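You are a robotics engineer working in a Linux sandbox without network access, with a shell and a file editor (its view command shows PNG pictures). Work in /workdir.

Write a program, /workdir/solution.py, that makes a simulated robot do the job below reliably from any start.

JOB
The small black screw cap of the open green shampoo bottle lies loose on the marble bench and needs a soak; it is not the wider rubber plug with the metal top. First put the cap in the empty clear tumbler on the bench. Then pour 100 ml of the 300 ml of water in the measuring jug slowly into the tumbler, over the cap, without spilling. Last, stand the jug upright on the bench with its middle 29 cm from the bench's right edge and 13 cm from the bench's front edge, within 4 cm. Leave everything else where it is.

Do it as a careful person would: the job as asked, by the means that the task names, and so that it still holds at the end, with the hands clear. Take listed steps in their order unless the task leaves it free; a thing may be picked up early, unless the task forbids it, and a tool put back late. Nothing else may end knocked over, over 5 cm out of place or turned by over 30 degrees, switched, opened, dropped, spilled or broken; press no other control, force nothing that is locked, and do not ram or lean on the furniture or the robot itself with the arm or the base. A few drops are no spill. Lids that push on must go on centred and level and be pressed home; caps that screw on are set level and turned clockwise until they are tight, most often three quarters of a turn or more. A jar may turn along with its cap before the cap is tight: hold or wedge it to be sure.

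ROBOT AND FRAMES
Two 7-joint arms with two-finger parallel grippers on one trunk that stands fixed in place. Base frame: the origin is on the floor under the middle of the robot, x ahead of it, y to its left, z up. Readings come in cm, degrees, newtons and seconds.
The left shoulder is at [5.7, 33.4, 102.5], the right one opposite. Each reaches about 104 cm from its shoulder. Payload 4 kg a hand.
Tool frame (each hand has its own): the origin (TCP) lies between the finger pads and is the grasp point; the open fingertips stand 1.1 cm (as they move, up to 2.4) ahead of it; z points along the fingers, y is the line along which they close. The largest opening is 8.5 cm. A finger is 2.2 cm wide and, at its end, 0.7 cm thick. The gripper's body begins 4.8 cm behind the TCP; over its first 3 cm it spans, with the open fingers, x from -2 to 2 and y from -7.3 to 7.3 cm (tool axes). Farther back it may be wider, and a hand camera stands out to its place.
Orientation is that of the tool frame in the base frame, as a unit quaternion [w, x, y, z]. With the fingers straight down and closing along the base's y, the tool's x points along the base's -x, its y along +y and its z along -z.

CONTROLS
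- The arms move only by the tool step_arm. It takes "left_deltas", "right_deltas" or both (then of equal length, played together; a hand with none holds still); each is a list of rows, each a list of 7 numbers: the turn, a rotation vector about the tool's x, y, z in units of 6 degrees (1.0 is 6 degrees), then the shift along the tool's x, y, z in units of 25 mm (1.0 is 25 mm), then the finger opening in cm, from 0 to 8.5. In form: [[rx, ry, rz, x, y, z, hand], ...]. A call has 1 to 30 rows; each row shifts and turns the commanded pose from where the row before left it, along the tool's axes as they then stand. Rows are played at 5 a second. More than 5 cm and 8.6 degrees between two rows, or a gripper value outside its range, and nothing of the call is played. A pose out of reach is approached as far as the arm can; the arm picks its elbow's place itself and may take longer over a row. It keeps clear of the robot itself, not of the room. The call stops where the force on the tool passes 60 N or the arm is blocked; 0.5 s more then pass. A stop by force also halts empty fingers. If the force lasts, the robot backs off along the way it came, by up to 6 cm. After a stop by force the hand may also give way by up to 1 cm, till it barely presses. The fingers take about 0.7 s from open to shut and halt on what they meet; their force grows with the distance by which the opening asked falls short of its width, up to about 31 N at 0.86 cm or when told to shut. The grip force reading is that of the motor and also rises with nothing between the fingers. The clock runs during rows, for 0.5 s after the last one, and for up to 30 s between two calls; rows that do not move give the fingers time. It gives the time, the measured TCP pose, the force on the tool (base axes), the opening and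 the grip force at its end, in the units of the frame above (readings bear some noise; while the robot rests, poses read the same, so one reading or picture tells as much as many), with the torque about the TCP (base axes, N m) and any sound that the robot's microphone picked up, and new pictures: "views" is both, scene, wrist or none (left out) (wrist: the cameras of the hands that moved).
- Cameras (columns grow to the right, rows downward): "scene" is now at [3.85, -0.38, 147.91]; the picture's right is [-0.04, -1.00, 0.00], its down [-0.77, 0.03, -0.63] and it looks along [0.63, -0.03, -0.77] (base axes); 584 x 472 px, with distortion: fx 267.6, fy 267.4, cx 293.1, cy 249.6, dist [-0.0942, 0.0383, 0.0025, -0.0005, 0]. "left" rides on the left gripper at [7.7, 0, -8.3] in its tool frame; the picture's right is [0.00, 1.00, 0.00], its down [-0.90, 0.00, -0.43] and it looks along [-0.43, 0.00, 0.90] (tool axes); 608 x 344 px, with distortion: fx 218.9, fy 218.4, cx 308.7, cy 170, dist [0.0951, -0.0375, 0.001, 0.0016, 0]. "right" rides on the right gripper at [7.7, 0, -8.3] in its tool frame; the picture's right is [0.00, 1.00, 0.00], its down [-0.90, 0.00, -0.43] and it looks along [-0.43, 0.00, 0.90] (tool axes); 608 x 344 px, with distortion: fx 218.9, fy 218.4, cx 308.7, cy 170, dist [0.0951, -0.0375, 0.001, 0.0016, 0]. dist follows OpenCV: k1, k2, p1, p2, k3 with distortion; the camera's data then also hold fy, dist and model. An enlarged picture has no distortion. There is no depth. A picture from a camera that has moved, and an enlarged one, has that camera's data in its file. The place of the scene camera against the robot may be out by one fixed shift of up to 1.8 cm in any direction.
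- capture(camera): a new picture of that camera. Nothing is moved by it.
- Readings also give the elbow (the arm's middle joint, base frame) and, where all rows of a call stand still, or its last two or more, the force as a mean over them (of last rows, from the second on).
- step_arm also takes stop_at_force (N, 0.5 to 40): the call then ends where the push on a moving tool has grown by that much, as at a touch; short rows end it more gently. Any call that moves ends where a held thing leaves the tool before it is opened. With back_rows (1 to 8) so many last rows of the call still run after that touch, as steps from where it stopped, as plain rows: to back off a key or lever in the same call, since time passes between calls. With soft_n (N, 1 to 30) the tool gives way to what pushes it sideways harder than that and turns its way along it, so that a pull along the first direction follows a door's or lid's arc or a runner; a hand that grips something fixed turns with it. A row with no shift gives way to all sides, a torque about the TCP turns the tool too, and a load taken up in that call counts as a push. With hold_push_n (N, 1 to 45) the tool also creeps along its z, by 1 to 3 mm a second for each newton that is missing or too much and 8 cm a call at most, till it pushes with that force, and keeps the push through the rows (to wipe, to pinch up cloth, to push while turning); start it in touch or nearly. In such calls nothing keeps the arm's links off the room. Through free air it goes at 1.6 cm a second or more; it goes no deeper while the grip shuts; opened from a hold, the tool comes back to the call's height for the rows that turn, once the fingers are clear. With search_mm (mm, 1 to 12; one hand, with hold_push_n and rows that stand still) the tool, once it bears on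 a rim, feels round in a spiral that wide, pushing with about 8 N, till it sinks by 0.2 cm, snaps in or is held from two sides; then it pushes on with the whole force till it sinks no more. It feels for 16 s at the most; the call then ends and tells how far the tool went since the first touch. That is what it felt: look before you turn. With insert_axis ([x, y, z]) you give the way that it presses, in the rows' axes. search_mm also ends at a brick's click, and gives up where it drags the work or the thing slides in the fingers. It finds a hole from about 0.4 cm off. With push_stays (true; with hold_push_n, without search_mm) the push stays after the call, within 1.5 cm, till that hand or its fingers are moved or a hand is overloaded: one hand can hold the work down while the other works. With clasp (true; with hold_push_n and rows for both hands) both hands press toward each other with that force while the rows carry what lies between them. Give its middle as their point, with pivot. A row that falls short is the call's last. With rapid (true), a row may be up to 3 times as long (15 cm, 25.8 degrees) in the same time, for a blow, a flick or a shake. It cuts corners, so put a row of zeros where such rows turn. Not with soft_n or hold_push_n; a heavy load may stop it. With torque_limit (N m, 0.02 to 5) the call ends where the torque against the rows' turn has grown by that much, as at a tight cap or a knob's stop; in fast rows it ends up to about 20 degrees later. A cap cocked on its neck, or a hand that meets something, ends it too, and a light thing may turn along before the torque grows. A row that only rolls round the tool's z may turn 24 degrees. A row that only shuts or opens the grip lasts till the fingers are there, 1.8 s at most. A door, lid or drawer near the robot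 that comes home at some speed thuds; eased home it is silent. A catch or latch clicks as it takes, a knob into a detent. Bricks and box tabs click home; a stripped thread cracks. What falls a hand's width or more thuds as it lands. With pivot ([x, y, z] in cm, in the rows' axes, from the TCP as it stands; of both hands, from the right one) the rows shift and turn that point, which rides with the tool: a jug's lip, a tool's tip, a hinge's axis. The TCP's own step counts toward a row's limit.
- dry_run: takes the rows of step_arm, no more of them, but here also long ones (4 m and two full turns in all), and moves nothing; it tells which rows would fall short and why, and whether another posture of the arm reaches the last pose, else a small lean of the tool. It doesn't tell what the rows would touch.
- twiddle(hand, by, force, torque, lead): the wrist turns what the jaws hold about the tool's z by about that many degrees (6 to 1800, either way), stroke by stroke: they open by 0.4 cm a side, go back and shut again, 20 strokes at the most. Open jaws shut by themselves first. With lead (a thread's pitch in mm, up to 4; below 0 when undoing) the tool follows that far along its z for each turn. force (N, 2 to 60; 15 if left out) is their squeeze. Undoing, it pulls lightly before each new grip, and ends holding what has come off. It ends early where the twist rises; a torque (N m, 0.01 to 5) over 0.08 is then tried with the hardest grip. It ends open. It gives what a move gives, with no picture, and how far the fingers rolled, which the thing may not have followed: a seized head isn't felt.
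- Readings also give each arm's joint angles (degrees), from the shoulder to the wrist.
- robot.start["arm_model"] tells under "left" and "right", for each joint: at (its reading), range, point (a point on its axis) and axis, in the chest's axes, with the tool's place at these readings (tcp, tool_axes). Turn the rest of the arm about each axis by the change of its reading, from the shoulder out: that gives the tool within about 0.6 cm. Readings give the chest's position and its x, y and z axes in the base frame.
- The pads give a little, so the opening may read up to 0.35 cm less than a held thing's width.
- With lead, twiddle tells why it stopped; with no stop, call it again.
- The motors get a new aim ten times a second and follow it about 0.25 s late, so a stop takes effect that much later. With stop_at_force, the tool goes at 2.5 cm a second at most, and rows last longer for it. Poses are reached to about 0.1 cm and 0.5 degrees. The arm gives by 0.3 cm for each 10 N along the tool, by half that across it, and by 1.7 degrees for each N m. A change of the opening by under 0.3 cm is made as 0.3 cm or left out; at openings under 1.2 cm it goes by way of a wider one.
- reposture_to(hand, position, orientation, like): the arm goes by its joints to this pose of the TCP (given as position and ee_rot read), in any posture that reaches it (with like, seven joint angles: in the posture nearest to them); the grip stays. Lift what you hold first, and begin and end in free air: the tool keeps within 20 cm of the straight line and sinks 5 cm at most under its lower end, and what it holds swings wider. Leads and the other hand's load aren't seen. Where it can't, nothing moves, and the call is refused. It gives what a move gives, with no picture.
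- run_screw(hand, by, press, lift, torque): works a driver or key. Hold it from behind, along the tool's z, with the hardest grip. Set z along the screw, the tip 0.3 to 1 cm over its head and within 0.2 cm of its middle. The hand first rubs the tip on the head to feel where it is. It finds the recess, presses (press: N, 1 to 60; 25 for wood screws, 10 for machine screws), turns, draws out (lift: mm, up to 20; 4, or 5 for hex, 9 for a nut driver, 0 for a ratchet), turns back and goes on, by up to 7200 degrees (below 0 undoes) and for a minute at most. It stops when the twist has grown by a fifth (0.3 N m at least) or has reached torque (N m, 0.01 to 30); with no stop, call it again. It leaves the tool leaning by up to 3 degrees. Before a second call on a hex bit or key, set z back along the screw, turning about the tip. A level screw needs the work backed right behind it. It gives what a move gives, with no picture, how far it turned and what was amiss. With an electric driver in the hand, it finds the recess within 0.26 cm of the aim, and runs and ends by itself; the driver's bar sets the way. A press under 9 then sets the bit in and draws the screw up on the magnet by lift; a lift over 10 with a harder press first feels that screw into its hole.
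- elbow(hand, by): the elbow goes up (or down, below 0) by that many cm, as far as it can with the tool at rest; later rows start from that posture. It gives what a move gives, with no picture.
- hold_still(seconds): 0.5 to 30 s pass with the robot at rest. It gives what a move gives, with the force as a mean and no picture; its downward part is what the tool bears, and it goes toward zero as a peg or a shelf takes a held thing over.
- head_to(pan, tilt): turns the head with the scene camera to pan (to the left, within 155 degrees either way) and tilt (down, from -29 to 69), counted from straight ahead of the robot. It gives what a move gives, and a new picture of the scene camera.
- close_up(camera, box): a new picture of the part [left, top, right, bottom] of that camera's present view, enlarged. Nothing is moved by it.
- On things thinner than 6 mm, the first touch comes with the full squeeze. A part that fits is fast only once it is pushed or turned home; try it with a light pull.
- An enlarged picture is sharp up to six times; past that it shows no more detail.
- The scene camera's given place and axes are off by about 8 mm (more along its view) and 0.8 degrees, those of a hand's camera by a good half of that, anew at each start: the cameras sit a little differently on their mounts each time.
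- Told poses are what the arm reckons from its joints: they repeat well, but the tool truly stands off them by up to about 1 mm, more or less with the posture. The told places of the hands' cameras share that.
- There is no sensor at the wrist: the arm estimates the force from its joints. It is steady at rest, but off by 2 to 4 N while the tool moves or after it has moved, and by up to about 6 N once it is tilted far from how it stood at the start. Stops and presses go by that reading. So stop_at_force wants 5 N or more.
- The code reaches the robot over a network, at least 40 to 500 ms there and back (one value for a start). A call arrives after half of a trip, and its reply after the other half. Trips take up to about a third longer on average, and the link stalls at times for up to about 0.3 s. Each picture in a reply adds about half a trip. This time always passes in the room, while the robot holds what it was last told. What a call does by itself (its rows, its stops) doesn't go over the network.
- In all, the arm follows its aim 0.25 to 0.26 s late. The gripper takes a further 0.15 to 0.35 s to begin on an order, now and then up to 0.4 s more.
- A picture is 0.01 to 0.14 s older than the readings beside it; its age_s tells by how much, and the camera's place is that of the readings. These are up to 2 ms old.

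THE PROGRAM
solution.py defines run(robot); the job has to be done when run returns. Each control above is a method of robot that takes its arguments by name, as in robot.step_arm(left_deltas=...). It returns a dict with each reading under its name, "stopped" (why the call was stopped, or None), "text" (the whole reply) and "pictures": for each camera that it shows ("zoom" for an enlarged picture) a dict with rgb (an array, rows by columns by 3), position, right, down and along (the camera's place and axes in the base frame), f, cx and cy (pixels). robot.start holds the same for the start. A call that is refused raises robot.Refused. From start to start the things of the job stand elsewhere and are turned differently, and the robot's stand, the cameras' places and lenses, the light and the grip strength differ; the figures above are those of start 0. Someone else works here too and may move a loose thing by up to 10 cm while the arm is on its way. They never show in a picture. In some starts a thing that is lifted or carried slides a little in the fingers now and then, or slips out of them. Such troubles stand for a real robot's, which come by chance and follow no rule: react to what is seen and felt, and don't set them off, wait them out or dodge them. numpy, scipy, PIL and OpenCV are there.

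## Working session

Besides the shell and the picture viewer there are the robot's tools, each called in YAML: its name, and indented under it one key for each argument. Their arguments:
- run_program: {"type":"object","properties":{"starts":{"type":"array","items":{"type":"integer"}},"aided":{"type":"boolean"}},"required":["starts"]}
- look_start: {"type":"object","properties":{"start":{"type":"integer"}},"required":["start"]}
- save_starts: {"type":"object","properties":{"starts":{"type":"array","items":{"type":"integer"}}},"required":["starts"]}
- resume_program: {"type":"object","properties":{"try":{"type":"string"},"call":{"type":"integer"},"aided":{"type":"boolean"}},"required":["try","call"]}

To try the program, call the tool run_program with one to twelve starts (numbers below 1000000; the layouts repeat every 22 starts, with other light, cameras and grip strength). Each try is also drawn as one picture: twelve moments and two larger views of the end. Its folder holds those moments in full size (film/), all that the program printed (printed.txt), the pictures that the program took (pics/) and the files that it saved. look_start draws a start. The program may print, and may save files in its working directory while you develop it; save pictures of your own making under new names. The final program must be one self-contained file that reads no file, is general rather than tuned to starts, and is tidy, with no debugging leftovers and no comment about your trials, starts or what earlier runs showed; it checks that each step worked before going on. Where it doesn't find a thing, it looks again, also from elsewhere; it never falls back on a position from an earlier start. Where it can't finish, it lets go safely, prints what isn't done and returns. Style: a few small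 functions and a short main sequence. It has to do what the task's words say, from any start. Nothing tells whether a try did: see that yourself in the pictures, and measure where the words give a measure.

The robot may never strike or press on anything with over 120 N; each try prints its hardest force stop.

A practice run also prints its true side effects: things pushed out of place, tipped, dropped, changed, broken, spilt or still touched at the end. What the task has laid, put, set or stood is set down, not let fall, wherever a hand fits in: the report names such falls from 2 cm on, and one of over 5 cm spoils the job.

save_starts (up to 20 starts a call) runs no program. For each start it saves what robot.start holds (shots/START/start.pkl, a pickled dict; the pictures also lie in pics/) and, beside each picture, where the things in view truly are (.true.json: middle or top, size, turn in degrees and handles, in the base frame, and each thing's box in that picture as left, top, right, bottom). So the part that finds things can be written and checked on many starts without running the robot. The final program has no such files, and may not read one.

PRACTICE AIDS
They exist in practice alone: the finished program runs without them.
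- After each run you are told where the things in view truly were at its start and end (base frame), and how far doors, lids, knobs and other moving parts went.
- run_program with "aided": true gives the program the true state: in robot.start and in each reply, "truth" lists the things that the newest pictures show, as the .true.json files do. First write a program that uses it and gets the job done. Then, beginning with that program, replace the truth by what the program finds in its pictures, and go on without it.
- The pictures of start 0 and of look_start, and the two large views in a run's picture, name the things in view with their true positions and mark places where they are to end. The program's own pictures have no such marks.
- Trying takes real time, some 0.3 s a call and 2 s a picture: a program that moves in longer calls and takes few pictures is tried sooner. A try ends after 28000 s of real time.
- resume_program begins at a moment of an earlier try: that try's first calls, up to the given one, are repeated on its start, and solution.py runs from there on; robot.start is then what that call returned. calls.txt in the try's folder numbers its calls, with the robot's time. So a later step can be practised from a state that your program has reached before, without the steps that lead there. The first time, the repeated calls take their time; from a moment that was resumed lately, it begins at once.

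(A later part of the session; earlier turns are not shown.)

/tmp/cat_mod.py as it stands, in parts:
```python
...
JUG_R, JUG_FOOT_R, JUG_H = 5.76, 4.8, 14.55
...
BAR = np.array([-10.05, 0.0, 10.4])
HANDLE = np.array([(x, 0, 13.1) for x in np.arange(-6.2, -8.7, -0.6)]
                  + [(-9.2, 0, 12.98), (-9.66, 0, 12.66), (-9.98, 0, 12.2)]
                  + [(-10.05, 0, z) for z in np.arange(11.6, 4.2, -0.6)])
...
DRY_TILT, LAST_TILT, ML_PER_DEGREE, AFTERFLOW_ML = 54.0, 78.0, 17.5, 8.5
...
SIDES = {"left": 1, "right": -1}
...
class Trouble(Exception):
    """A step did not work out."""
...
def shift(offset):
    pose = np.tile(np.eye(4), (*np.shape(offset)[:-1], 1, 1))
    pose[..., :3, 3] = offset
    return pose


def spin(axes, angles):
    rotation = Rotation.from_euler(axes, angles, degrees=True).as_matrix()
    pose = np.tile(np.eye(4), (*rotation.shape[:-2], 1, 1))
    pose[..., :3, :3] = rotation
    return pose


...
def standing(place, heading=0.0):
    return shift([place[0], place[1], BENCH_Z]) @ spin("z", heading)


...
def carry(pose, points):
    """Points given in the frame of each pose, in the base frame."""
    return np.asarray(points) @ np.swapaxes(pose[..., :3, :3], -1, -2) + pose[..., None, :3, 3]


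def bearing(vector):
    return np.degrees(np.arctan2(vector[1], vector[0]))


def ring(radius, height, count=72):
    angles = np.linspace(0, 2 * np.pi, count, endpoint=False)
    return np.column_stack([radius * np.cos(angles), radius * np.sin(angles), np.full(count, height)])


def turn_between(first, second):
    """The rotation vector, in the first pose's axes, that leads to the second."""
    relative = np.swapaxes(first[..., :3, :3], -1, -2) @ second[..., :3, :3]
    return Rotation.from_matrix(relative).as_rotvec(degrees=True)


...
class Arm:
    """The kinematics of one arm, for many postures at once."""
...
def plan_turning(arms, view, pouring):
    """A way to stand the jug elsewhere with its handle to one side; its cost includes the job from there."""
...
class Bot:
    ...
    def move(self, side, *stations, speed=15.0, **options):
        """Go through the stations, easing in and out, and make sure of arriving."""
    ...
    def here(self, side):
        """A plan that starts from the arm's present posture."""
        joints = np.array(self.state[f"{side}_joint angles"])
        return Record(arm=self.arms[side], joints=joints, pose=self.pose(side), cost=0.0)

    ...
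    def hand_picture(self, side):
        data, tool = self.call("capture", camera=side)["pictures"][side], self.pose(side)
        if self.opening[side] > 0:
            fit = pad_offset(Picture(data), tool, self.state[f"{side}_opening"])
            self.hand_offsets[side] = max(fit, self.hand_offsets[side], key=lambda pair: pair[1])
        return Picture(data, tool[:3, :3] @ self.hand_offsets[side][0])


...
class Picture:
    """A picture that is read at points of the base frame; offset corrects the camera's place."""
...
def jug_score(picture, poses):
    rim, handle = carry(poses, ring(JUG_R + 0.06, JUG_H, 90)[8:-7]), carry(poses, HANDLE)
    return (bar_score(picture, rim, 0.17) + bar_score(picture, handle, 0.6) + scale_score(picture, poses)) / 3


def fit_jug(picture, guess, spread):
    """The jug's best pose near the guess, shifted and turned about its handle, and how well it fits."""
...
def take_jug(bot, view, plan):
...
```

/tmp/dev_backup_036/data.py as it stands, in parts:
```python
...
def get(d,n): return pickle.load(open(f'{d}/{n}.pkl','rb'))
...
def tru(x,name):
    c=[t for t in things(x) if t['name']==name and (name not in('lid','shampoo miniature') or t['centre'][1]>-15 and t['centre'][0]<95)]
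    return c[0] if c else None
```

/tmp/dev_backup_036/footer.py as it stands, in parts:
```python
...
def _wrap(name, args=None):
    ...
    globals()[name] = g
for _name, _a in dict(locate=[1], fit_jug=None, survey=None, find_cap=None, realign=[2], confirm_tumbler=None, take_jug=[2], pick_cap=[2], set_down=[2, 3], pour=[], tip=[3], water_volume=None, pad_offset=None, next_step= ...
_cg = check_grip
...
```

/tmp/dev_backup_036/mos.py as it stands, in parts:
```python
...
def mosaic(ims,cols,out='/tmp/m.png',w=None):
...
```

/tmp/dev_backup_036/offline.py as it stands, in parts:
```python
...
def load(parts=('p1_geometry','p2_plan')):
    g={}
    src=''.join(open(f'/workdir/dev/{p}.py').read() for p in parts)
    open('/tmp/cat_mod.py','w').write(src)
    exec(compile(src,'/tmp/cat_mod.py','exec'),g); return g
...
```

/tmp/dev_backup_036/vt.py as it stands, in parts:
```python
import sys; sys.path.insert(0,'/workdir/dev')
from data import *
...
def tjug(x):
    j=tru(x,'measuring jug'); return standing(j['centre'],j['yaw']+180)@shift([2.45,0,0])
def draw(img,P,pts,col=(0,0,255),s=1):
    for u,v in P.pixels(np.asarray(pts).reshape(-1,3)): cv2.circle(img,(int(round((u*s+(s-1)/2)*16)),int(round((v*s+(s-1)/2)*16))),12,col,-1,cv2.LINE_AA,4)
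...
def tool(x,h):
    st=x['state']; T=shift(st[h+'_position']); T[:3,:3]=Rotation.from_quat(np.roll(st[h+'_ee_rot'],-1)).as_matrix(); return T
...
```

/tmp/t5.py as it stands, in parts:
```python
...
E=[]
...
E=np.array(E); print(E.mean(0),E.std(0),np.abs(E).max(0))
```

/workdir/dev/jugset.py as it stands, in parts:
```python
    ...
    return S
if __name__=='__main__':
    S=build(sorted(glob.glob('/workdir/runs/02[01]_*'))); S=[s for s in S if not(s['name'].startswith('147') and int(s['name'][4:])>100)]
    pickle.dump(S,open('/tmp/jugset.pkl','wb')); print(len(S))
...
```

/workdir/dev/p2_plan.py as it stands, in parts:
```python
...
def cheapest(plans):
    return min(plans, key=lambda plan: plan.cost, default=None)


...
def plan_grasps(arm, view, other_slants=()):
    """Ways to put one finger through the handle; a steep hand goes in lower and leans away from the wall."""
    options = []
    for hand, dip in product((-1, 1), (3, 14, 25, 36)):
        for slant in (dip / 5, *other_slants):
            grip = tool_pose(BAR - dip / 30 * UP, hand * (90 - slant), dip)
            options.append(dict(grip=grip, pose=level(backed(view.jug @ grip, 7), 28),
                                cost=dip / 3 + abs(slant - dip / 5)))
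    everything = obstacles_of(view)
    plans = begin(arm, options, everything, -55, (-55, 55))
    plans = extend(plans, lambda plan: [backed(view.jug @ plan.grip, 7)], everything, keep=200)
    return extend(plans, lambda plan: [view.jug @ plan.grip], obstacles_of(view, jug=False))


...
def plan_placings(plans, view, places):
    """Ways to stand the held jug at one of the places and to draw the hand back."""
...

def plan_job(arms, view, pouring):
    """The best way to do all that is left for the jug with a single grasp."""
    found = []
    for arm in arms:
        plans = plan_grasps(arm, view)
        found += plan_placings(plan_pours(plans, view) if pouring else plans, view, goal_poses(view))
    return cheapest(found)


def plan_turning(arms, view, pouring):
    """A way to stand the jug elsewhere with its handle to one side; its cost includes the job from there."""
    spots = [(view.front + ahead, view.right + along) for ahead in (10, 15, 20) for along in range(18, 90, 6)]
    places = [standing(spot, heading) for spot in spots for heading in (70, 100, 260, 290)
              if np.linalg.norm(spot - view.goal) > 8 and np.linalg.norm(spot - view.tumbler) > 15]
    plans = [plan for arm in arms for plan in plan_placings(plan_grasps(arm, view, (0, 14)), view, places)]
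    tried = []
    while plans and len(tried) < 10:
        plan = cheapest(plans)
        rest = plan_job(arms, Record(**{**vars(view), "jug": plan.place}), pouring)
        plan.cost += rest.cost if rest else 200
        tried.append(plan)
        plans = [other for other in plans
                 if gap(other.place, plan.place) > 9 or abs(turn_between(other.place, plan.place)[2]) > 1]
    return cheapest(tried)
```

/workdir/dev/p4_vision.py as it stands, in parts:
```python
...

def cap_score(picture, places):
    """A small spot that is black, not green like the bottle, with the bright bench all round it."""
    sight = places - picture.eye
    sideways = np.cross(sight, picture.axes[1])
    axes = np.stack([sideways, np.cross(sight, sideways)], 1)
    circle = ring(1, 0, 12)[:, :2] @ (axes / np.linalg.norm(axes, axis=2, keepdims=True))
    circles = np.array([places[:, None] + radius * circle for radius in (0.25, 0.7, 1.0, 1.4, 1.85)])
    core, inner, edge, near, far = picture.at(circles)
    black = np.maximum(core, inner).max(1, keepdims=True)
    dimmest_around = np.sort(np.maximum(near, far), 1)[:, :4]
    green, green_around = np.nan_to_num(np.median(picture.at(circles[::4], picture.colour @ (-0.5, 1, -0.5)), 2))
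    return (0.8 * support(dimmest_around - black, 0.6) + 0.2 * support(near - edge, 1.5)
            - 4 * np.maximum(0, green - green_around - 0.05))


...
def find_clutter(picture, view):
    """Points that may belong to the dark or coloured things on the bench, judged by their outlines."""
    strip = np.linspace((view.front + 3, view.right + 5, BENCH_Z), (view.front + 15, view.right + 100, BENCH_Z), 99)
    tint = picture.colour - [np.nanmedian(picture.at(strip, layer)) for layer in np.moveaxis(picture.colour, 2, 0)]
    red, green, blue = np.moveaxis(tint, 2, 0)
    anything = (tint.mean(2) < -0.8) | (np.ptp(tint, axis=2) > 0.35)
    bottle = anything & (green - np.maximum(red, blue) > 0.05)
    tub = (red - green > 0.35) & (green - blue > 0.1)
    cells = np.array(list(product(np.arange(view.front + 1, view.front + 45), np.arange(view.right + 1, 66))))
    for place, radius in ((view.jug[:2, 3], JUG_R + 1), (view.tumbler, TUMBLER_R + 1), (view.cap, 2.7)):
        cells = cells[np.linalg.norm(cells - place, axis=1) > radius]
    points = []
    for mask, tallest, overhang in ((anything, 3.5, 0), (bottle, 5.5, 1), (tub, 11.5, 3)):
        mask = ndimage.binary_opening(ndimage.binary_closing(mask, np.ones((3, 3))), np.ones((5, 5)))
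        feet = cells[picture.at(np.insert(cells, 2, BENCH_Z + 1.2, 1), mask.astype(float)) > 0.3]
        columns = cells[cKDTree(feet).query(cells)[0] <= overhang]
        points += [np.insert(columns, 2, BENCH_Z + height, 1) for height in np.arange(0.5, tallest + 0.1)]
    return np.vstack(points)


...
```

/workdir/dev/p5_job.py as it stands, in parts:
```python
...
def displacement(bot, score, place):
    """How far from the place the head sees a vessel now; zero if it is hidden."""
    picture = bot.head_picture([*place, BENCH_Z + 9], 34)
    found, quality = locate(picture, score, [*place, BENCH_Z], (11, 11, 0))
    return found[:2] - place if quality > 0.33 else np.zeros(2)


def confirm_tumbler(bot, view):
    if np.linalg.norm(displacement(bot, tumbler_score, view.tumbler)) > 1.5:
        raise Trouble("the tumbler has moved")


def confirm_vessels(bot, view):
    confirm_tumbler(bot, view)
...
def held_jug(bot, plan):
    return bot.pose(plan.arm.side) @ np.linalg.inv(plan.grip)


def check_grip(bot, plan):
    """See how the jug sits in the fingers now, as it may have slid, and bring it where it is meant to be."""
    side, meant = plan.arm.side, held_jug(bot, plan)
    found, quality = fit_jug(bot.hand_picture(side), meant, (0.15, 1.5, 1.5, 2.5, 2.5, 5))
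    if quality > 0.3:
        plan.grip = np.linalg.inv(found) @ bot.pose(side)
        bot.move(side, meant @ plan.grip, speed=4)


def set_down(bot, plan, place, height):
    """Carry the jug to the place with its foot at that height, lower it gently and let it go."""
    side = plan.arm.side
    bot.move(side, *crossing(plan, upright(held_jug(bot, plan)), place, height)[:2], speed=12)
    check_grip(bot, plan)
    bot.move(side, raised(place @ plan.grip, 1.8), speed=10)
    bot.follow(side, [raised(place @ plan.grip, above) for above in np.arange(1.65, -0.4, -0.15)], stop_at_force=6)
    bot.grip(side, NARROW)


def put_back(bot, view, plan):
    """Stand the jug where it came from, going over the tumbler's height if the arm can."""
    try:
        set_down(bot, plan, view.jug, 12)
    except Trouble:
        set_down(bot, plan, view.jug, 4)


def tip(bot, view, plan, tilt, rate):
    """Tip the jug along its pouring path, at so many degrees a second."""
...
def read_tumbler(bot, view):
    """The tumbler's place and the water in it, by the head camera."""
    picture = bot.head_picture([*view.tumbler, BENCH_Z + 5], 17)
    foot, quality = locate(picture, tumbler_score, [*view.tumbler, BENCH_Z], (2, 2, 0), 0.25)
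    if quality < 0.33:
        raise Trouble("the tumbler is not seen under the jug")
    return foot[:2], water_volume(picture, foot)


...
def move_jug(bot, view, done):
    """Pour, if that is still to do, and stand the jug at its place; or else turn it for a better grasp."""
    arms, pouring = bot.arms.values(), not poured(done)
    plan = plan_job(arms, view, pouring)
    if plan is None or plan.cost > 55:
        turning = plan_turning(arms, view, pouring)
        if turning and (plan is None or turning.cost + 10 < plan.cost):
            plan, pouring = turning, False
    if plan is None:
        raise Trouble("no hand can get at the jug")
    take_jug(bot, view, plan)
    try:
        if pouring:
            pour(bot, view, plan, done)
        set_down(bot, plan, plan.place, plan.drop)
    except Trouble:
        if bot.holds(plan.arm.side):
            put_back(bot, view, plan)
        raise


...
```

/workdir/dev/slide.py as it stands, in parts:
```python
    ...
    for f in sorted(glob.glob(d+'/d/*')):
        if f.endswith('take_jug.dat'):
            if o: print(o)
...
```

```bash
cd /workdir && export OMP_NUM_THREADS=1 && cat > /tmp/held.py <<'E'
import sys; sys.path.insert(0,'/workdir/dev')
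from vt import *
def dataset(pats):
    D=[]
    for d in sorted(sum([glob.glob('/workdir/runs/'+p) for p in pats],[])):
        grip=None
        for f in sorted(glob.glob(d+'/d/[0-9]*')):
            if f.endswith('take_jug.dat'): grip=pickle.load(open(f,'rb'))[1]['grip']
            if grip is None or not f.endswith(('left.pkl','right.pkl')): continue
            x=pickle.load(open(f,'rb')); h=f.split('_')[-1][:-4]
            if not 0.6<x['state'][h+'_opening']<1.8 or not x['truth'] or not tru(x,'measuring jug'): continue
            T=tool(x,h); D.append(dict(name=d[-12:].replace('_start',':')+':'+f.split('/')[-1][:3],pic=x['pic'],off=T[:3,:3]@x['hand'][h][0],meant=T@np.linalg.inv(grip),true=tru(x,'measuring jug'),T=T))
    return D
def err(J,t):
    c=carry(J,[[-2.45,0,7.27]])[0]-t['centre']; tl=np.degrees(np.arccos(min(1,J[2,2])))
    return np.array([np.linalg.norm(c),tl-t.get('tilt',0),(bearing(J[:2,0])-t['yaw'])%360-180])
if __name__=='__main__':
    D=dataset(['031_*','032_*','036_*','037_*','028_*','029_*']); pickle.dump(D,open('/tmp/held.pkl','wb')); print(len(D))
    for x in D:
        P=Picture(x['pic'],x['off']); J,q=fit_jug(P,x['meant'],(0.15,1.5,1.5,2.5,2.5,5)); x['J']=J; x['q']=q
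        e0,e=err(x['meant'],x['true']),err(J,x['true'])
        if e0[0]>1.2 or e[0]>0.8 or q<0.45 or abs(e[1])>3 or abs(e0[1])>4: print(x['name'],'tilt',x['true'].get('tilt',0),'meant',e0,'fit',e,round(q,2))
    pickle.dump(D,open('/tmp/held.pkl','wb')); print(np.percentile([x['q'] for x in D],[0,5,25,50,95]))
E
time python3 /tmp/held.py
```

```text
113
028:220:043 tilt 1 meant [ 0.55 -0.76  1.15] fit [0.65 3.15 1.14] 0.49
028:236:043 tilt 1 meant [ 0.42 -0.74  4.01] fit [0.78 1.1  4.86] 0.43
028:236:047 tilt 52 meant [ 0.46 -0.28  6.86] fit [ 0.2   0.93 16.34] 0.37
028:239:105 tilt 3 meant [ 0.34 -0.38  0.44] fit [ 0.9  -2.42 -1.73] 0.42
029:236:042 tilt 0 meant [0.38 0.25 1.22] fit [0.23 3.18 6.9 ] 0.43
029:236:046 tilt 54 meant [ 0.3  -0.61  2.32] fit [ 0.11  0.88 13.67] 0.39
031:311:044 tilt 1 meant [ 0.61 -0.62  1.68] fit [1.04 3.9  3.05] 0.46
032:242:043 tilt 13 meant [  1.51 -12.73  -5.68] fit [ 0.85 -4.06 -0.82] 0.47
032:250:086 tilt 6 meant [ 0.75 -5.41  2.12] fit [ 0.2  -0.46  1.41] 0.49
032:250:090 tilt 54 meant [ 0.81 -1.94  4.9 ] fit [ 1.3  -0.54 -0.76] 0.47
032:250:121 tilt 4 meant [1.08 3.71 3.93] fit [ 0.35  0.67 -0.73] 0.37
032:254:076 tilt 6 meant [ 0.14  0.72 -0.07] fit [ 0.83 -1.86 -2.41] 0.46
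032:257:074 tilt 0 meant [ 0.36  0.54 -2.25] fit [ 0.26  1.46 -0.72] 0.45
032:267:044 tilt 1 meant [ 0.09 -0.88  1.83] fit [1.05 2.84 4.27] 0.49
032:267:071 tilt 52 meant [ 0.38  0.94 -0.35] fit [0.86 0.3  4.13] 0.56
036:250:076 tilt 54 meant [ 0.39 -0.17  0.65] fit [ 0.87  0.52 -4.15] 0.44
036:264:098 tilt 5 meant [ 0.53 -4.04 -2.24] fit [ 0.29 -0.4  -0.37] 0.57
036:286:046 tilt 3 meant [ 1.11 -2.79  0.04] fit [ 0.48 -2.36  0.68] 0.42
036:289:044 tilt 1 meant [ 0.28 -0.69  1.2 ] fit [0.99 2.2  1.84] 0.46
037:296:043 tilt 15 meant [  2.73 -14.78  19.85] fit [  1.38 -13.35  20.08] 0.32
037:296:047 tilt 57 meant [ 2.72 -4.13 35.79] fit [ 4.63 -3.21 50.69] 0.31
037:296:065 tilt 21 meant [  2.92 -14.7   19.52] fit [  4.29 -15.96  23.73] 0.31
037:298:044 tilt 0 meant [ 0.24  0.24 -0.1 ] fit [ 0.66  1.95 -1.95] 0.44
037:298:076 tilt 4 meant [ 0.12  0.05 -0.55] fit [ 0.93 -2.51 -3.61] 0.42
[0.31 0.41 0.48 0.52 0.64]
real	2m21.406s
user	2m11.696s
sys	0m9.559s
```

```bash
cd /workdir && export OMP_NUM_THREADS=1 && cat > /tmp/t41.py <<'E'
import sys; sys.path.insert(0,'/tmp')
from held import *
D=pickle.load(open('/tmp/held.pkl','rb')); ims=[]
for x in D:
    if x['name'] not in sys.argv[1:]: continue
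    P=Picture(x['pic'],x['off']); R=[]
    for roll,yaw in product((-24,-12,0,12,24),(-30,-15,0,15,30)):
        g=x['meant']@shift(BAR)@spin('xz',[roll,yaw])@shift(-BAR)
        J,q=fit_jug(P,g,(0.15,1.5,1.5,4,2.5,5)); E=np.linalg.inv(x['meant'])@J
        R.append((q,roll,yaw,err(J,x['true']),carry(E,[BAR])[0]-BAR,Rotation.from_matrix(E[:3,:3]).as_euler('xyz',degrees=True),J))
    R.sort(key=lambda r:-r[0]); print(x['name'])
    for r in R[:5]: print('  ',round(r[0],2),*r[1:6])
    im=cv2.resize(x['pic']['rgb'][...,::-1],None,fx=1.5,fy=1.5); J=R[0][-1]
    draw(im,P,carry(J,np.vstack([ring(JUG_R,JUG_H),HANDLE,ring(JUG_FOOT_R,0,24)])),s=1.5); ims.append(im[:,:700])
mosaic(ims,2)
E
time python3 /tmp/t41.py 037:296:043 037:296:047 037:296:065 032:242:043
```

```text
032:242:043
   0.59 -12 0 [ 0.62 -1.15 -0.38] [-0.2  -0.11 -0.34] [-11.02   4.05   5.32]
   0.56 -12 15 [ 0.6  -0.99 -0.18] [-0.2  -0.11 -0.34] [-11.16   4.12   5.52]
   0.55 0 0 [ 0.63 -1.28 -0.46] [-0.2  -0.11 -0.31] [-10.86   4.12   5.24]
   0.52 0 15 [ 0.34 -1.35  1.21] [ 0.01 -0.15 -0.46] [-10.     5.83   6.91]
   0.52 -24 0 [ 0.79  1.07 -3.36] [-0.14  0.18 -0.36] [-13.51   3.47   2.34]
037:296:043
   0.65 12 -15 [ 0.39 -0.8  -0.52] [-0.1  -0.1  -0.61] [ 12.63   6.79 -20.35]
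   0.55 24 -15 [ 0.3  -0.35  1.9 ] [-0.07 -0.45 -0.86] [ 13.84   5.25 -17.94]
   0.49 12 -30 [ 0.64 -2.63 -0.57] [-0.1 -0.  -0.5] [ 11.33   5.3  -20.41]
   0.48 0 -30 [ 0.66 -2.44 -1.15] [-0.2   0.04 -0.39] [ 10.89   6.51 -20.99]
   0.39 0 -15 [  1.65 -13.78  -1.08] [ 0.09 -1.   -1.67] [  0.32   1.11 -20.93]
037:296:047
   0.63 12 -15 [ 0.25 -0.22 -0.75] [ 0.01 -0.18 -0.66] [ 12.1    7.25 -20.1 ]
   0.58 24 -15 [ 0.32 -1.26 -0.66] [-0.1  -0.12 -0.73] [ 12.85   6.4  -20.48]
   0.45 0 -15 [ 3.01 -1.98  7.9 ] [-0.27 -1.58 -3.79] [ -7.84  -0.53 -17.79]
   0.44 -12 -30 [  3.01   2.34 -12.59] [-0.1   0.06 -1.47] [-11.68  -0.68 -34.23]
   0.42 -12 -15 [ 3.24 -0.54  2.75] [-0.24 -1.14 -3.99] [-10.1   -0.6  -21.53]
037:296:065
   0.67 12 -15 [ 0.36 -0.86 -0.18] [-0.01 -0.23 -0.72] [ 14.01   7.57 -20.47]
   0.63 24 -15 [ 0.32 -0.02 -0.06] [-0.03 -0.24 -0.87] [ 15.03   6.87 -20.28]
   0.61 12 -30 [ 0.45 -1.51 -0.37] [-0.07 -0.17 -0.76] [ 13.59   6.39 -20.54]
   0.55 24 -30 [ 0.26 -0.07 -2.14] [-0.09  0.05 -1.06] [ 14.97   6.2  -22.31]
   0.38 -12 -30 [  2.58 -13.8   -8.06] [-0.06 -0.22 -2.97] [-12.94   0.62 -27.71]
real	2m19.757s
user	2m9.957s
sys	0m9.738s
```

View /tmp/m.png

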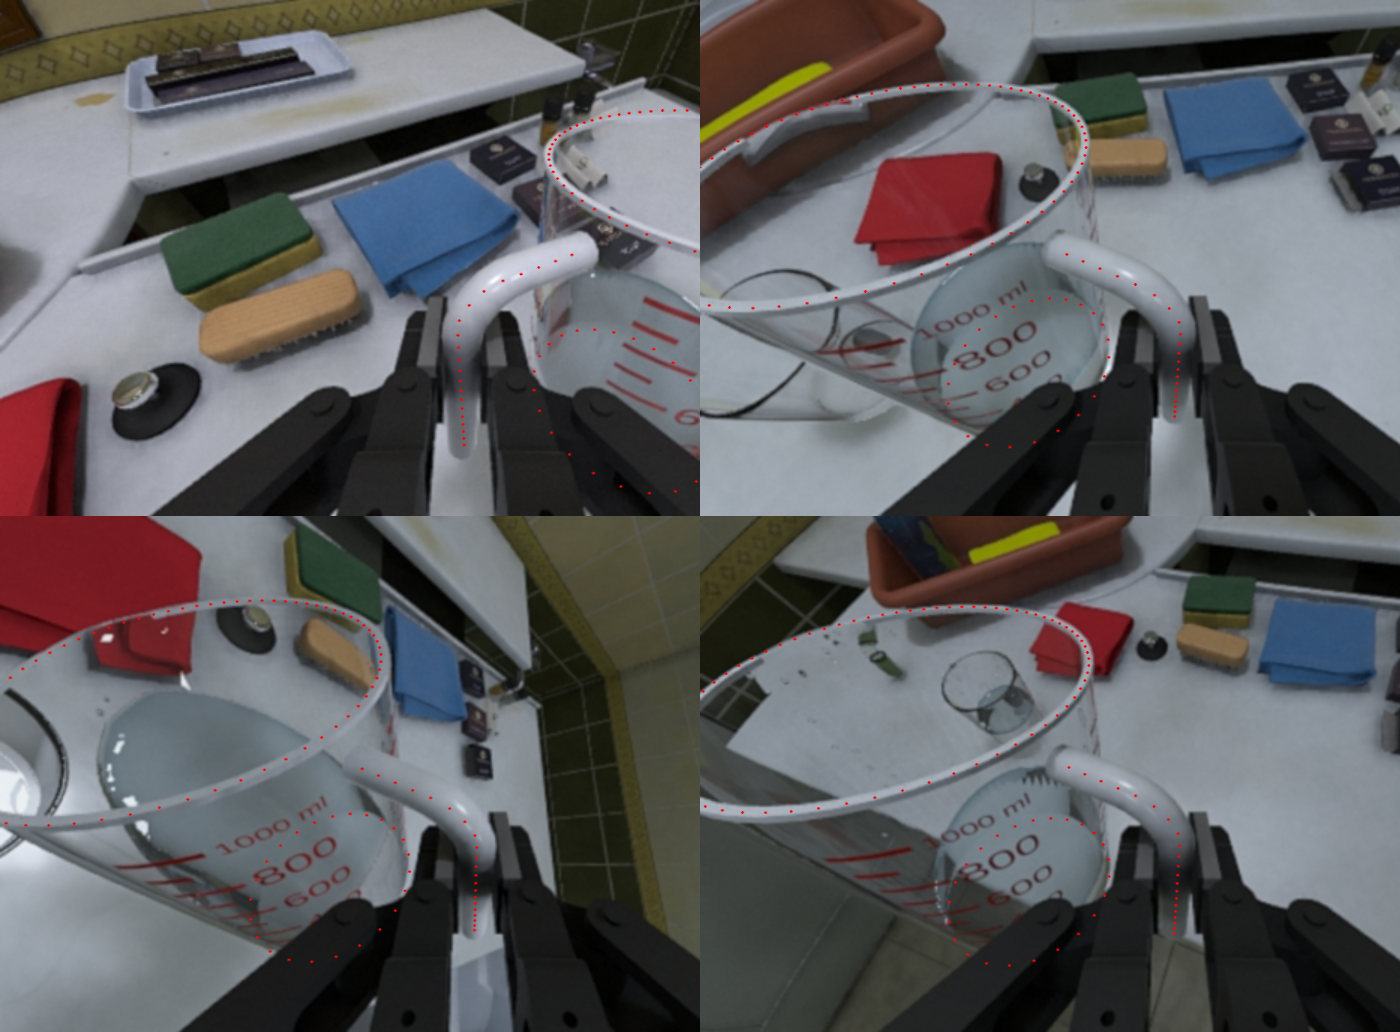

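```bash
cd /workdir && export OMP_NUM_THREADS=1 && cat > /tmp/t42.py <<'E'
import sys; sys.path.insert(0,'/tmp')
from held import *
D=pickle.load(open('/tmp/held.pkl','rb'))
def ev(score,spread,n0,n,k,rounds):
    random=np.random.default_rng(0); samples=random.normal(0,spread,(n0,len(spread)))
    for _ in range(rounds):
        best=samples[np.argsort(-score(samples))[:k]]; samples=random.multivariate_normal(best.mean(0),np.cov(best.T),n)
    return best[0],score(best[:1])[0]
def fit(P,guess,spread,*a):
    def poses(c): return guess@shift(BAR+c[...,:3])@spin('xyz',c[...,3:])@shift(-BAR)
    def score(c): return jug_score(P,poses(c))-0.004*((c/spread)**2).sum(1)
    c,q=ev(score,spread,*a); return poses(c),q
def seeds(x,rolls,yaws):
    return [x['T']@spin('y',r)@np.linalg.inv(x['T'])@x['meant']@shift(BAR)@spin('z',y)@shift(-BAR) for r,y in product(rolls,yaws)]
def V2(P,x): return max((fit(P,g,(0.15,0.7,0.7,4,2,6),1000,500,25,10) for g in seeds(x,(0,-12,12),(0,-17,17))),key=lambda f:f[1])
def V3(P,x): return fit(P,x['meant'],(0.15,0.7,0.7,2.5,1.5,5),2000,1200,40,10)
def V4(P,x): return max((fit(P,g,(0.15,0.6,0.6,3,1.2,4),500,300,20,8) for g in seeds(x,(0,-8,8,-16,16),(0,-11,11,-22,22))),key=lambda f:f[1])
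S=[x for i,x in enumerate(D) if i%4==0 or x['q']<0.45 or err(x['meant'],x['true'])[0]>1]
print(len(S)); 
def rep(name,E,Q,t):
    E=np.abs(E); up=np.array([x['true'].get('tilt',0)<30 for x in S])
    print(name,'centre',np.percentile(E[:,0],[50,90,100]),'tilt',np.percentile(E[:,1],[50,90,100]),'yaw(up)',np.percentile(E[up,2],[50,90,100]),'q',np.percentile(Q,[0,10,50]),f'{t:.1f}s',flush=True)
rep('meant',[err(x['meant'],x['true']) for x in S],[0],0); rep('V1',[err(x['J'],x['true']) for x in S],[x['q'] for x in S],0)
for n in sys.argv[1:]:
    t=time.time(); R=[globals()[n](Picture(x['pic'],x['off']),x) for x in S]; E=[err(r[0],x['true']) for r,x in zip(R,S)]
    rep(n,E,[r[1] for r in R],(time.time()-t)/len(S))
    for e,r,x in zip(E,R,S):
        if e[0]>0.9 or abs(e[1])>3: print('    ',x['name'],e,round(r[1],2),round(x['q'],2))
E
time python3 /tmp/t42.py V3 V2
```

```text
43
meant centre [0.34 1.1  2.92] tilt [ 0.74  3.54 14.78] yaw(up) [ 0.93  3.98 19.85] q [0. 0. 0.] 0.0s
V1 centre [0.35 0.93 4.63] tilt [ 0.99  3.18 15.96] yaw(up) [ 1.12  4.36 23.73] q [0.31 0.38 0.49] 0.0s
V3 centre [0.31 1.13 4.28] tilt [ 0.99  2.95 16.23] yaw(up) [ 1.12  6.1  23.93] q [0.3  0.38 0.48] 1.3s
     032:242:043 [ 1.16 -6.47  0.19] 0.43 0.47
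     032:250:090 [ 1.28 -0.45 -1.11] 0.45 0.47
     032:250:121 [ 1.    3.4  -5.02] 0.34 0.37
     037:296:043 [  1.67 -13.88  19.52] 0.3 0.32
     037:296:047 [ 4.22 -2.51 49.89] 0.33 0.31
     037:296:065 [  4.28 -16.23  23.93] 0.32 0.31
     037:298:044 [ 0.97  3.   -2.83] 0.44 0.44
     037:298:076 [ 0.93 -2.51 -3.6 ] 0.42 0.42
V2 centre [0.3  0.84 1.64] tilt [ 0.94  2.35 11.42] yaw(up) [0.97 2.87 9.46] q [0.37 0.43 0.53] 5.7s
     028:223:044 [ 1.17 11.42 -2.48] 0.45 0.46
     028:236:047 [ 1.64  3.   29.96] 0.37 0.37
     037:298:044 [ 1.07  3.24 -2.74] 0.45 0.44
     037:298:076 [ 0.92 -2.28 -3.36] 0.42 0.42
real	5m3.112s
user	4m53.255s
sys	0m9.739s
```

```bash
cd /workdir && export OMP_NUM_THREADS=1 && python3 - <<'E'
def sub(p,old,new):
    s=open(p).read(); assert s.count(old)==1,(p,old,s.count(old)); open(p,'w').write(s.replace(old,new))
sub('dev/p4_vision.py','def cap_score(','''def fit_held_jug(picture, tool, grip):
    """The jug can twist about the fingers' closing line and its handle; a twist has to fit clearly better."""
    fits = []
    for roll, yaw in product((0, -12, 12), (0, -17, 17)):
        guess = tool @ spin("y", roll) @ np.linalg.inv(grip) @ shift(BAR) @ spin("z", yaw) @ shift(-BAR)
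        pose, quality = fit_jug(picture, guess, (0.15, 1.2, 1.2, 3, 2, 5))
        fits.append((pose, quality - (0.07 if roll or yaw else 0)))
        if fits[-1][1] > 0.5:
            break
    return max(fits, key=lambda fit: fit[1])


def cap_score(''')
sub('dev/p2_plan.py','cost=dip / 3 + abs(slant - dip / 5)','cost=dip ** 2 / 50 + abs(slant - dip / 5)')
sub('dev/p2_plan.py','''def plan_job(''','''def spare_poses(view):
    """Where the jug can stand for a while, well on the bench and with its handle to one side."""
    spots = [(view.front + ahead, view.right + along) for ahead in (10, 15, 20) for along in range(18, 90, 6)]
    return [standing(spot, heading) for spot in spots for heading in (70, 100, 260, 290)
            if np.linalg.norm(spot - view.goal) > 8 and np.linalg.norm(spot - view.tumbler) > 15]


def plan_job(''')
sub('dev/p2_plan.py','''    """A way to stand the jug elsewhere with its handle to one side; its cost includes the job from there."""
    spots = [(view.front + ahead, view.right + along) for ahead in (10, 15, 20) for along in range(18, 90, 6)]
    places = [standing(spot, heading) for spot in spots for heading in (70, 100, 260, 290)
              if np.linalg.norm(spot - view.goal) > 8 and np.linalg.norm(spot - view.tumbler) > 15]
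    plans = [plan for arm in arms for plan in plan_placings(plan_grasps(arm, view, (0, 14)), view, places)]
''','''    """A way to stand the jug elsewhere for a better grasp; its cost includes the job from there."""
    plans = [plan for arm in arms for plan in plan_placings(plan_grasps(arm, view, (0, 14)), view, spare_poses(view))]
''')
p='dev/p5_job.py'
sub(p,'''def confirm_tumbler(bot, view):
    if np.linalg.norm(displacement(bot, tumbler_score, view.tumbler)) > 1.5:
        raise Trouble("the tumbler has moved")
''','''def confirm_tumbler(bot, view):
    error = displacement(bot, tumbler_score, view.tumbler)
    if np.linalg.norm(error) > 1.5:
        view.tumbler = view.tumbler + error
        raise Trouble("the tumbler has moved")
''')
sub(p,'''def check_grip(bot, plan):
    """See how the jug sits in the fingers now, as it may have slid, and bring it where it is meant to be."""
    side, meant = plan.arm.side, held_jug(bot, plan)
    found, quality = fit_jug(bot.hand_picture(side), meant, (0.15, 1.5, 1.5, 2.5, 2.5, 5))
    if quality > 0.3:
        plan.grip = np.linalg.inv(found) @ bot.pose(side)
        bot.move(side, meant @ plan.grip, speed=4)
''','''def correct_grip(bot, plan):
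    """See how the jug sits in the fingers now, as it may have slid, and bring it where it is meant to be."""
    side, meant = plan.arm.side, held_jug(bot, plan)
    found, quality = fit_held_jug(bot.hand_picture(side), bot.pose(side), plan.grip)
    if quality > 0.3:
        plan.grip = np.linalg.inv(found) @ bot.pose(side)
        bot.move(side, meant @ plan.grip, speed=4)


def confirm_grip(bot, plan):
    before = plan.grip
    correct_grip(bot, plan)
    if np.linalg.norm(turn_between(before, plan.grip)) > 13:
        raise Trouble("the jug has twisted in the fingers")
''')
sub(p,'''[:2], speed=12)
    check_grip(bot, plan)
    bot.move(side, raised''','''[:2], speed=12)
    correct_grip(bot, plan)
    bot.move(side, raised''')
sub(p,'''def put_back(bot, view, plan):
    """Stand the jug where it came from, going over the tumbler's height if the arm can."""
    try:
        set_down(bot, plan, view.jug, 12)
    except Trouble:
        set_down(bot, plan, view.jug, 4)
''','''def put_aside(bot, view, plan):
    """Stand the jug at a spare place, or else take it high over the tumbler to where it came from."""
    held = Record(**vars(bot.here(plan.arm.side)), grip=plan.grip)
    way = cheapest(plan_placings([held], view, spare_poses(view))) or Record(place=view.jug, drop=12)
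    set_down(bot, plan, way.place, way.drop)
''')
sub(p,'            put_back(bot, view, plan)','            put_aside(bot, view, plan)')
sub(p,'''    if quality < 0.33:
        raise Trouble("the tumbler is not seen under the jug")''','''    if quality < 0.22:
        raise Trouble("the tumbler is not seen under the jug")''')
sub(p,'''    check_grip(bot, plan)
    confirm_tumbler(bot, view)
    try:
        tip(bot, view, plan, DRY_TILT, 14)
        check_grip(bot, plan)
''','''    confirm_tumbler(bot, view)
    try:
        confirm_grip(bot, plan)
        tip(bot, view, plan, DRY_TILT, 14)
        confirm_grip(bot, plan)
''')
sub(p,'plan.cost > 55','plan.cost > 42')
s=open('dev/footer.py').read().replace('check_grip','correct_grip').replace('fit_jug=None,','fit_jug=None, fit_held_jug=None,'); open('dev/footer.py','w').write(s)
E
grep -n "def pour(" -A22 dev/p5_job.py
```

```text
249:def pour(bot, view, plan, done):
250-    beside = lip_pose(view.tumbler, plan.heading, 0, plan.lift)
251-    bot.move(plan.arm.side, *crossing(plan, view.jug, beside, plan.lift)[:2], speed=12)
252-    confirm_tumbler(bot, view)
253-    try:
254-        confirm_grip(bot, plan)
255-        tip(bot, view, plan, DRY_TILT, 14)
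256-        confirm_grip(bot, plan)
257-        view.tumbler, volume = read_tumbler(bot, view)
258-        done.ml = volume or done.ml
259-        while not poured(done):
260-            pour_round(bot, view, plan, done)
261-    except Trouble:
262-        view.failed_pours.append((plan.arm.side, plan.heading))
263-        done.tilt -= 3
264-        raise
265-    finally:
266-        tip(bot, view, plan, 0, 16)
267-
268-
269-def move_jug(bot, view, done):
270-    """Pour, if that is still to do, and stand the jug at its place; or else turn it for a better grasp."""
271-    arms, pouring = bot.arms.values(), not poured(done)
```

```bash
cd /workdir && export OMP_NUM_THREADS=1 && cat > /tmp/t43.py <<'E'
import sys; sys.path.insert(0,'/workdir/dev')
from vt import *
globals().update(load(('p1_geometry','p2_plan','p3_robot','p4_vision','p5_job')))
dip=lambda p: round(np.degrees(np.arcsin(-p.grip[2,2])))
seen=set()
for d in sorted(glob.glob('/workdir/runs/03[267]_start*')+glob.glob('/workdir/runs/02[123]_start*'),reverse=True):
    n=int(d.split('start')[1]); fs=sorted(glob.glob(d+'/d/*take_jug.dat'))
    if n%22 in seen or not fs: continue
    seen.add(n%22); v,p0=pickle.load(open(fs[0],'rb')); v=Record(**v); v.failed_pours=[]
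    st=pickle.load(open(f'/workdir/shots/{n%22}/start.pkl','rb')); arms=[Arm(st,s) for s in SIDES]; t=time.time()
    p=plan_job(arms,v,True); o=f'{n%22:2d} ({n}) was dip {dip(Record(**p0))} {"pour" if "heading" in p0 else "turn"} | direct {p and (round(p.cost),p.arm.side,dip(p))}'
    if p is None or p.cost>42:
        q=plan_turning(arms,v,True); o+=f' turning {q and (round(q.cost),q.arm.side,dip(q))}'+(' *TURN' if q and (p is None or q.cost+10<p.cost) else '')
    print(o,f'{time.time()-t:.0f}s',flush=True)
E
timeout 570 python3 /tmp/t43.py
```

```text
20 (306) was dip 3 pour | direct (22, 'right', 3) 2s
16 (302) was dip 36 pour | direct (69, 'left', 36) turning (116, 'left', 25) 22s
14 (300) was dip 3 pour | direct (28, 'left', 3) 2s
12 (298) was dip 36 pour | direct (67, 'right', 36) turning (29, 'left', 14) *TURN 33s
10 (296) was dip 36 pour | direct (67, 'left', 25) turning (56, 'right', 3) *TURN 25s
 8 (294) was dip 36 turn | direct (101, 'right', 36) turning (56, 'right', 25) *TURN 27s
 3 (289) was dip 36 turn | direct None turning (99, 'left', 36) *TURN 24s
 0 (286) was dip 36 turn | direct None turning (89, 'right', 36) *TURN 20s
19 (283) was dip 3 turn | direct None turning (47, 'left', 3) *TURN 36s
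18 (282) was dip 3 turn | direct (72, 'right', 25) turning (24, 'left', 3) *TURN 38s
15 (257) was dip 25 pour | direct None turning (55, 'left', 3) *TURN 35s
13 (211) was dip 14 pour | direct (36, 'left', 14) 1s
11 (209) was dip 3 pour | direct (30, 'left', 3) 3s
 6 (204) was dip 3 pour | direct (15, 'right', 3) 3s
 4 (202) was dip 3 pour | direct (29, 'left', 3) 2s
 1 (199) was dip 3 pour | direct (31, 'right', 3) 2s
17 (193) was dip 3 pour | direct (24, 'right', 3) 3s
 7 (183) was dip 3 pour | direct (13, 'right', 3) 3s
 5 (181) was dip 3 pour | direct (14, 'right', 3) 3s
 2 (178) was dip 3 pour | direct (14, 'right', 3) 3s
 9 (163) was dip 3 turn | direct None turning (40, 'right', 3) *TURN 26s
```

```bash
cd /workdir && export OMP_NUM_THREADS=1 && cat > /tmp/t44.py <<'E'
import sys; sys.path.insert(0,'/tmp')
from held import *
D=pickle.load(open('/tmp/held.pkl','rb')); E=[]; T=[]; t=time.time()
for x in D:
    J,q=fit_held_jug(Picture(x['pic'],x['off']),x['T'],np.linalg.inv(x['meant'])@x['T']); e=err(J,x['true']); tw=np.linalg.norm(turn_between(x['meant'],J)); E.append(e); T.append(tw)
    if e[0]>0.9 or abs(e[1])>3 or tw>7: print(x['name'],e,'q',round(q,2),'twist',round(tw,1),'meant err',err(x['meant'],x['true']),flush=True)
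E=np.abs(E); print('centre',np.percentile(E[:,0],[50,90,100]),'tilt',np.percentile(E[:,1],[50,90,100]),'twist',np.percentile(T,[50,90]),(time.time()-t)/len(D))
E
timeout 575 python3 /tmp/t44.py
```

```text
028:236:047 [ 0.39  1.18 18.58] q 0.38 twist 7.7 meant err [ 0.46 -0.28  6.86]
029:236:046 [ 0.17  0.2  12.73] q 0.4 twist 7.1 meant err [ 0.3  -0.61  2.32]
031:311:044 [1.01 3.28 3.18] q 0.46 twist 4.2 meant err [ 0.61 -0.62  1.68]
032:242:043 [ 0.63 -1.73  0.15] q 0.53 twist 12.8 meant err [  1.51 -12.73  -5.68]
032:250:090 [ 0.23 -0.45  2.08] q 0.54 twist 7.9 meant err [ 0.81 -1.94  4.9 ]
032:250:121 [ 0.26  0.48 -0.4 ] q 0.49 twist 12.7 meant err [1.08 3.71 3.93]
032:260:133 [ 0.18 -1.35 -0.54] q 0.55 twist 7.5 meant err [ 0.29 -2.89  5.88]
032:267:044 [ 0.86  3.4  -0.84] q 0.5 twist 5.2 meant err [ 0.09 -0.88  1.83]
037:296:043 [ 0.42 -0.8  -0.88] q 0.6 twist 25.8 meant err [  2.73 -14.78  19.85]
037:296:047 [ 0.25 -0.19 -0.78] q 0.58 twist 25.1 meant err [ 2.72 -4.13 35.79]
037:296:065 [ 0.36 -0.79 -0.36] q 0.63 twist 26.8 meant err [  2.92 -14.7   19.52]
037:298:048 [ 1.02  1.19 -5.17] q 0.48 twist 4.7 meant err [ 0.23 -0.18 -0.55]
```

```bash
cd /workdir && cat >> dev/footer.py <<'E'
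_takes = [0]; _tj = take_jug; _pg = plan_grasps; _pt = plan_turning
def take_jug(*a): _takes[0] += 1; return _tj(*a)
def plan_grasps(arm, view, other=()):
    r = _pg(arm, view, other)
    return [p for p in r if -p.grip[2, 2] > 0.55] if _FAULT == 'steep' and not _takes[0] else r
def plan_turning(arms, view, pouring):
    return None if _FAULT == 'steep' and not _takes[0] and plan_job(arms, view, pouring) else _pt(arms, view, pouring)
_wrap('put_aside')
E
./build.sh; rm -rf /tmp/faults; mkdir /tmp/faults; echo "steep steep steep steep" > /tmp/faults/list
```

```text
1187 ../solution.py
```

run_program:
  starts: [296,311,242,250]
  aided: true

```text
start 296: the program ran to its end; ended at 170 s after 87 calls; force stops 0; side effects: none; picture: runs/039_start296/film.png
truly, at the start (base frame, cm): lid middle [77.0, 29.0, 80.8], turned -90.0 degrees; tumbler middle [82.0, 18.7, 84.6], turned -158.0 degrees; measuring jug middle [70.6, -0.6, 87.3], turned -90.0 degrees; front strip top [77.8, 2.2, 80.0], turned -90.0 degrees; bathroom door middle [32.5, 87.1, 100.4], turned to 0.0 degrees (shut 0.0, open 88.0)
truly, at the end (base frame, cm): tumbler middle [82.0, 18.7, 84.6], turned -158.0 degrees; measuring jug middle [76.9, -25.9, 87.3], turned -136.0 degrees; front strip top [77.8, 2.2, 80.0], turned -90.0 degrees; bathroom door middle [32.5, 87.1, 100.4], turned to 0.0 degrees (shut 0.0, open 88.0)
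truly, parts that move: bathroom door turns from 0 (shut) to 88 (open) degrees: 0 at the start, 0 to 0 on the way, 0 at the end; spray trigger turns from 0 (shut) to 20 (open) degrees: -0 at the start, -0 to -0 on the way, -0 at the end; empty soap box flap turns from 0 (shut) to 88 (open) degrees: 62 at the start, 62 to 62 on the way, 62 at the end; shower cap box flap turns from 0 (shut) to 88 (open) degrees: 0 at the start, 0 to 0 on the way, 0 at the end; soap box flap turns from 0 (shut) to 88 (open) degrees: 0 at the start, 0 to 0 on the way, 0 at the end
The cap is in the tumbler.
About 96 ml have been poured.
The jug stands at its place.

start 311: the program ran to its end; ended at 313 s after 132 calls; force stops 0; side effects: none; picture: runs/039_start311/film.png
truly, at the start (base frame, cm): lid middle [77.0, 34.0, 80.8], turned -90.0 degrees; tumbler middle [69.5, 8.5, 84.6], turned 56.0 degrees; measuring jug middle [74.3, -8.9, 87.3], turned 69.0 degrees
truly, at the end (base frame, cm): tumbler middle [69.5, 8.5, 84.6], turned 56.0 degrees; measuring jug middle [79.5, -18.0, 87.3], turned 61.0 degrees; front strip top [77.8, 7.2, 80.0], turned -90.0 degrees; bathroom door middle [32.5, 92.1, 100.4], turned to 0.0 degrees (shut 0.0, open 88.0)
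truly, parts that move: bathroom door turns from 0 (shut) to 88 (open) degrees: 0 at the start, 0 to 0 on the way, 0 at the end; spray trigger turns from 0 (shut) to 20 (open) degrees: -0 at the start, -0 to -0 on the way, -0 at the end; empty soap box flap turns from 0 (shut) to 88 (open) degrees: 62 at the start, 62 to 62 on the way, 62 at the end; shower cap box flap turns from 0 (shut) to 88 (open) degrees: 0 at the start, 0 to 0 on the way, 0 at the end; soap box flap turns from 0 (shut) to 88 (open) degrees: 0 at the start, 0 to 0 on the way, 0 at the end
The cap is in the tumbler.
About 106 ml have been poured.
The jug stands at its place.

start 242: the program ran to its end; ended at 284 s after 132 calls; force stops 0; side effects: none; picture: runs/039_start242/film.png
truly, at the start (base frame, cm): lid middle [72.0, 24.0, 80.8], turned -90.0 degrees; tumbler middle [66.2, 5.6, 84.6], turned 119.0 degrees; measuring jug middle [72.5, -20.8, 87.3], turned 158.0 degrees; front strip top [72.8, -2.8, 80.0], turned -90.0 degrees; bathroom door middle [27.5, 82.1, 100.4], turned to 0.0 degrees (shut 0.0, open 88.0); door knob middle [57.4, 81.5, 98.5], turned to -0.0 degrees (shut 0.0, open 60.0); door bolt middle [58.5, 78.9, 84.2], slid to 0.0 (shut 0.0, open 2.6); shampoo miniature middle [62.3, 38.1, 82.7], turned 40.0 degrees
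truly, at the end (base frame, cm): tumbler middle [66.2, 5.6, 84.6], turned 119.0 degrees; measuring jug middle [73.6, -29.2, 87.3], turned 61.0 degrees; front strip top [72.8, -2.8, 80.0], turned -90.0 degrees; bathroom door middle [27.5, 82.1, 100.4], turned to 0.0 degrees (shut 0.0, open 88.0)
truly, parts that move: bathroom door turns from 0 (shut) to 88 (open) degrees: 0 at the start, 0 to 0 on the way, 0 at the end; door knob turns from 0 (shut) to 60 (open) degrees: -0 at the start, -0 to -0 on the way, -0 at the end; door bolt slides from 0 (shut) to 26 (open) mm: 0 at the start, 0 to 0 on the way, 0 at the end; spray trigger turns from 0 (shut) to 20 (open) degrees: -0 at the start, -0 to -0 on the way, -0 at the end; soap box flap turns from 0 (shut) to 88 (open) degrees: 0 at the start, 0 to 0 on the way, 0 at the end; empty soap box flap turns from 0 (shut) to 88 (open) degrees: 62 at the start, 62 to 62 on the way, 62 at the end; shower cap box flap turns from 0 (shut) to 88 (open) degrees: 0 at the start, 0 to 0 on the way, 0 at the end
The cap is in the tumbler.
About 104 ml have been poured.
The jug stands at its place.

start 250: the program ran to its end; ended at 206 s after 110 calls; force stops 0; side effects: none; picture: runs/039_start250/film.png
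truly, at the start (base frame, cm): lid middle [77.0, 29.0, 80.8], turned -90.0 degrees; tumbler middle [73.1, 6.5, 84.6], turned -161.0 degrees; measuring jug middle [77.6, -14.4, 87.3], turned -164.0 degrees; front strip top [77.8, 2.2, 80.0], turned -90.0 degrees; bathroom door middle [32.5, 87.1, 100.4], turned to 0.0 degrees (shut 0.0, open 88.0); door knob middle [62.4, 86.5, 98.5], turned to -0.0 degrees (shut 0.0, open 60.0)
truly, at the end (base frame, cm): tumbler middle [73.1, 6.5, 84.6], turned -161.0 degrees; measuring jug middle [77.8, -25.6, 87.3], turned -139.0 degrees; front strip top [77.8, 2.2, 80.0], turned -90.0 degrees; bathroom door middle [32.5, 87.1, 100.4], turned to 0.0 degrees (shut 0.0, open 88.0)
truly, parts that move: bathroom door turns from 0 (shut) to 88 (open) degrees: 0 at the start, 0 to 0 on the way, 0 at the end; door knob turns from 0 (shut) to 60 (open) degrees: -0 at the start, -0 to -0 on the way, -0 at the end; spray trigger turns from 0 (shut) to 20 (open) degrees: -0 at the start, -0 to -0 on the way, -0 at the end; empty soap box flap turns from 0 (shut) to 88 (open) degrees: 62 at the start, 62 to 62 on the way, 62 at the end; shower cap box flap turns from 0 (shut) to 88 (open) degrees: 0 at the start, 0 to 0 on the way, 0 at the end; soap box flap turns from 0 (shut) to 88 (open) degrees: 0 at the start, 0 to 0 on the way, 0 at the end
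Trouble: the left hand did not arrive: stopped in row 17 (left hand): the held thing left the tool; the commanded pose is now the measured one.
The cap is in the tumbler.
About 97 ml have been poured.
The jug stands at its place.
```

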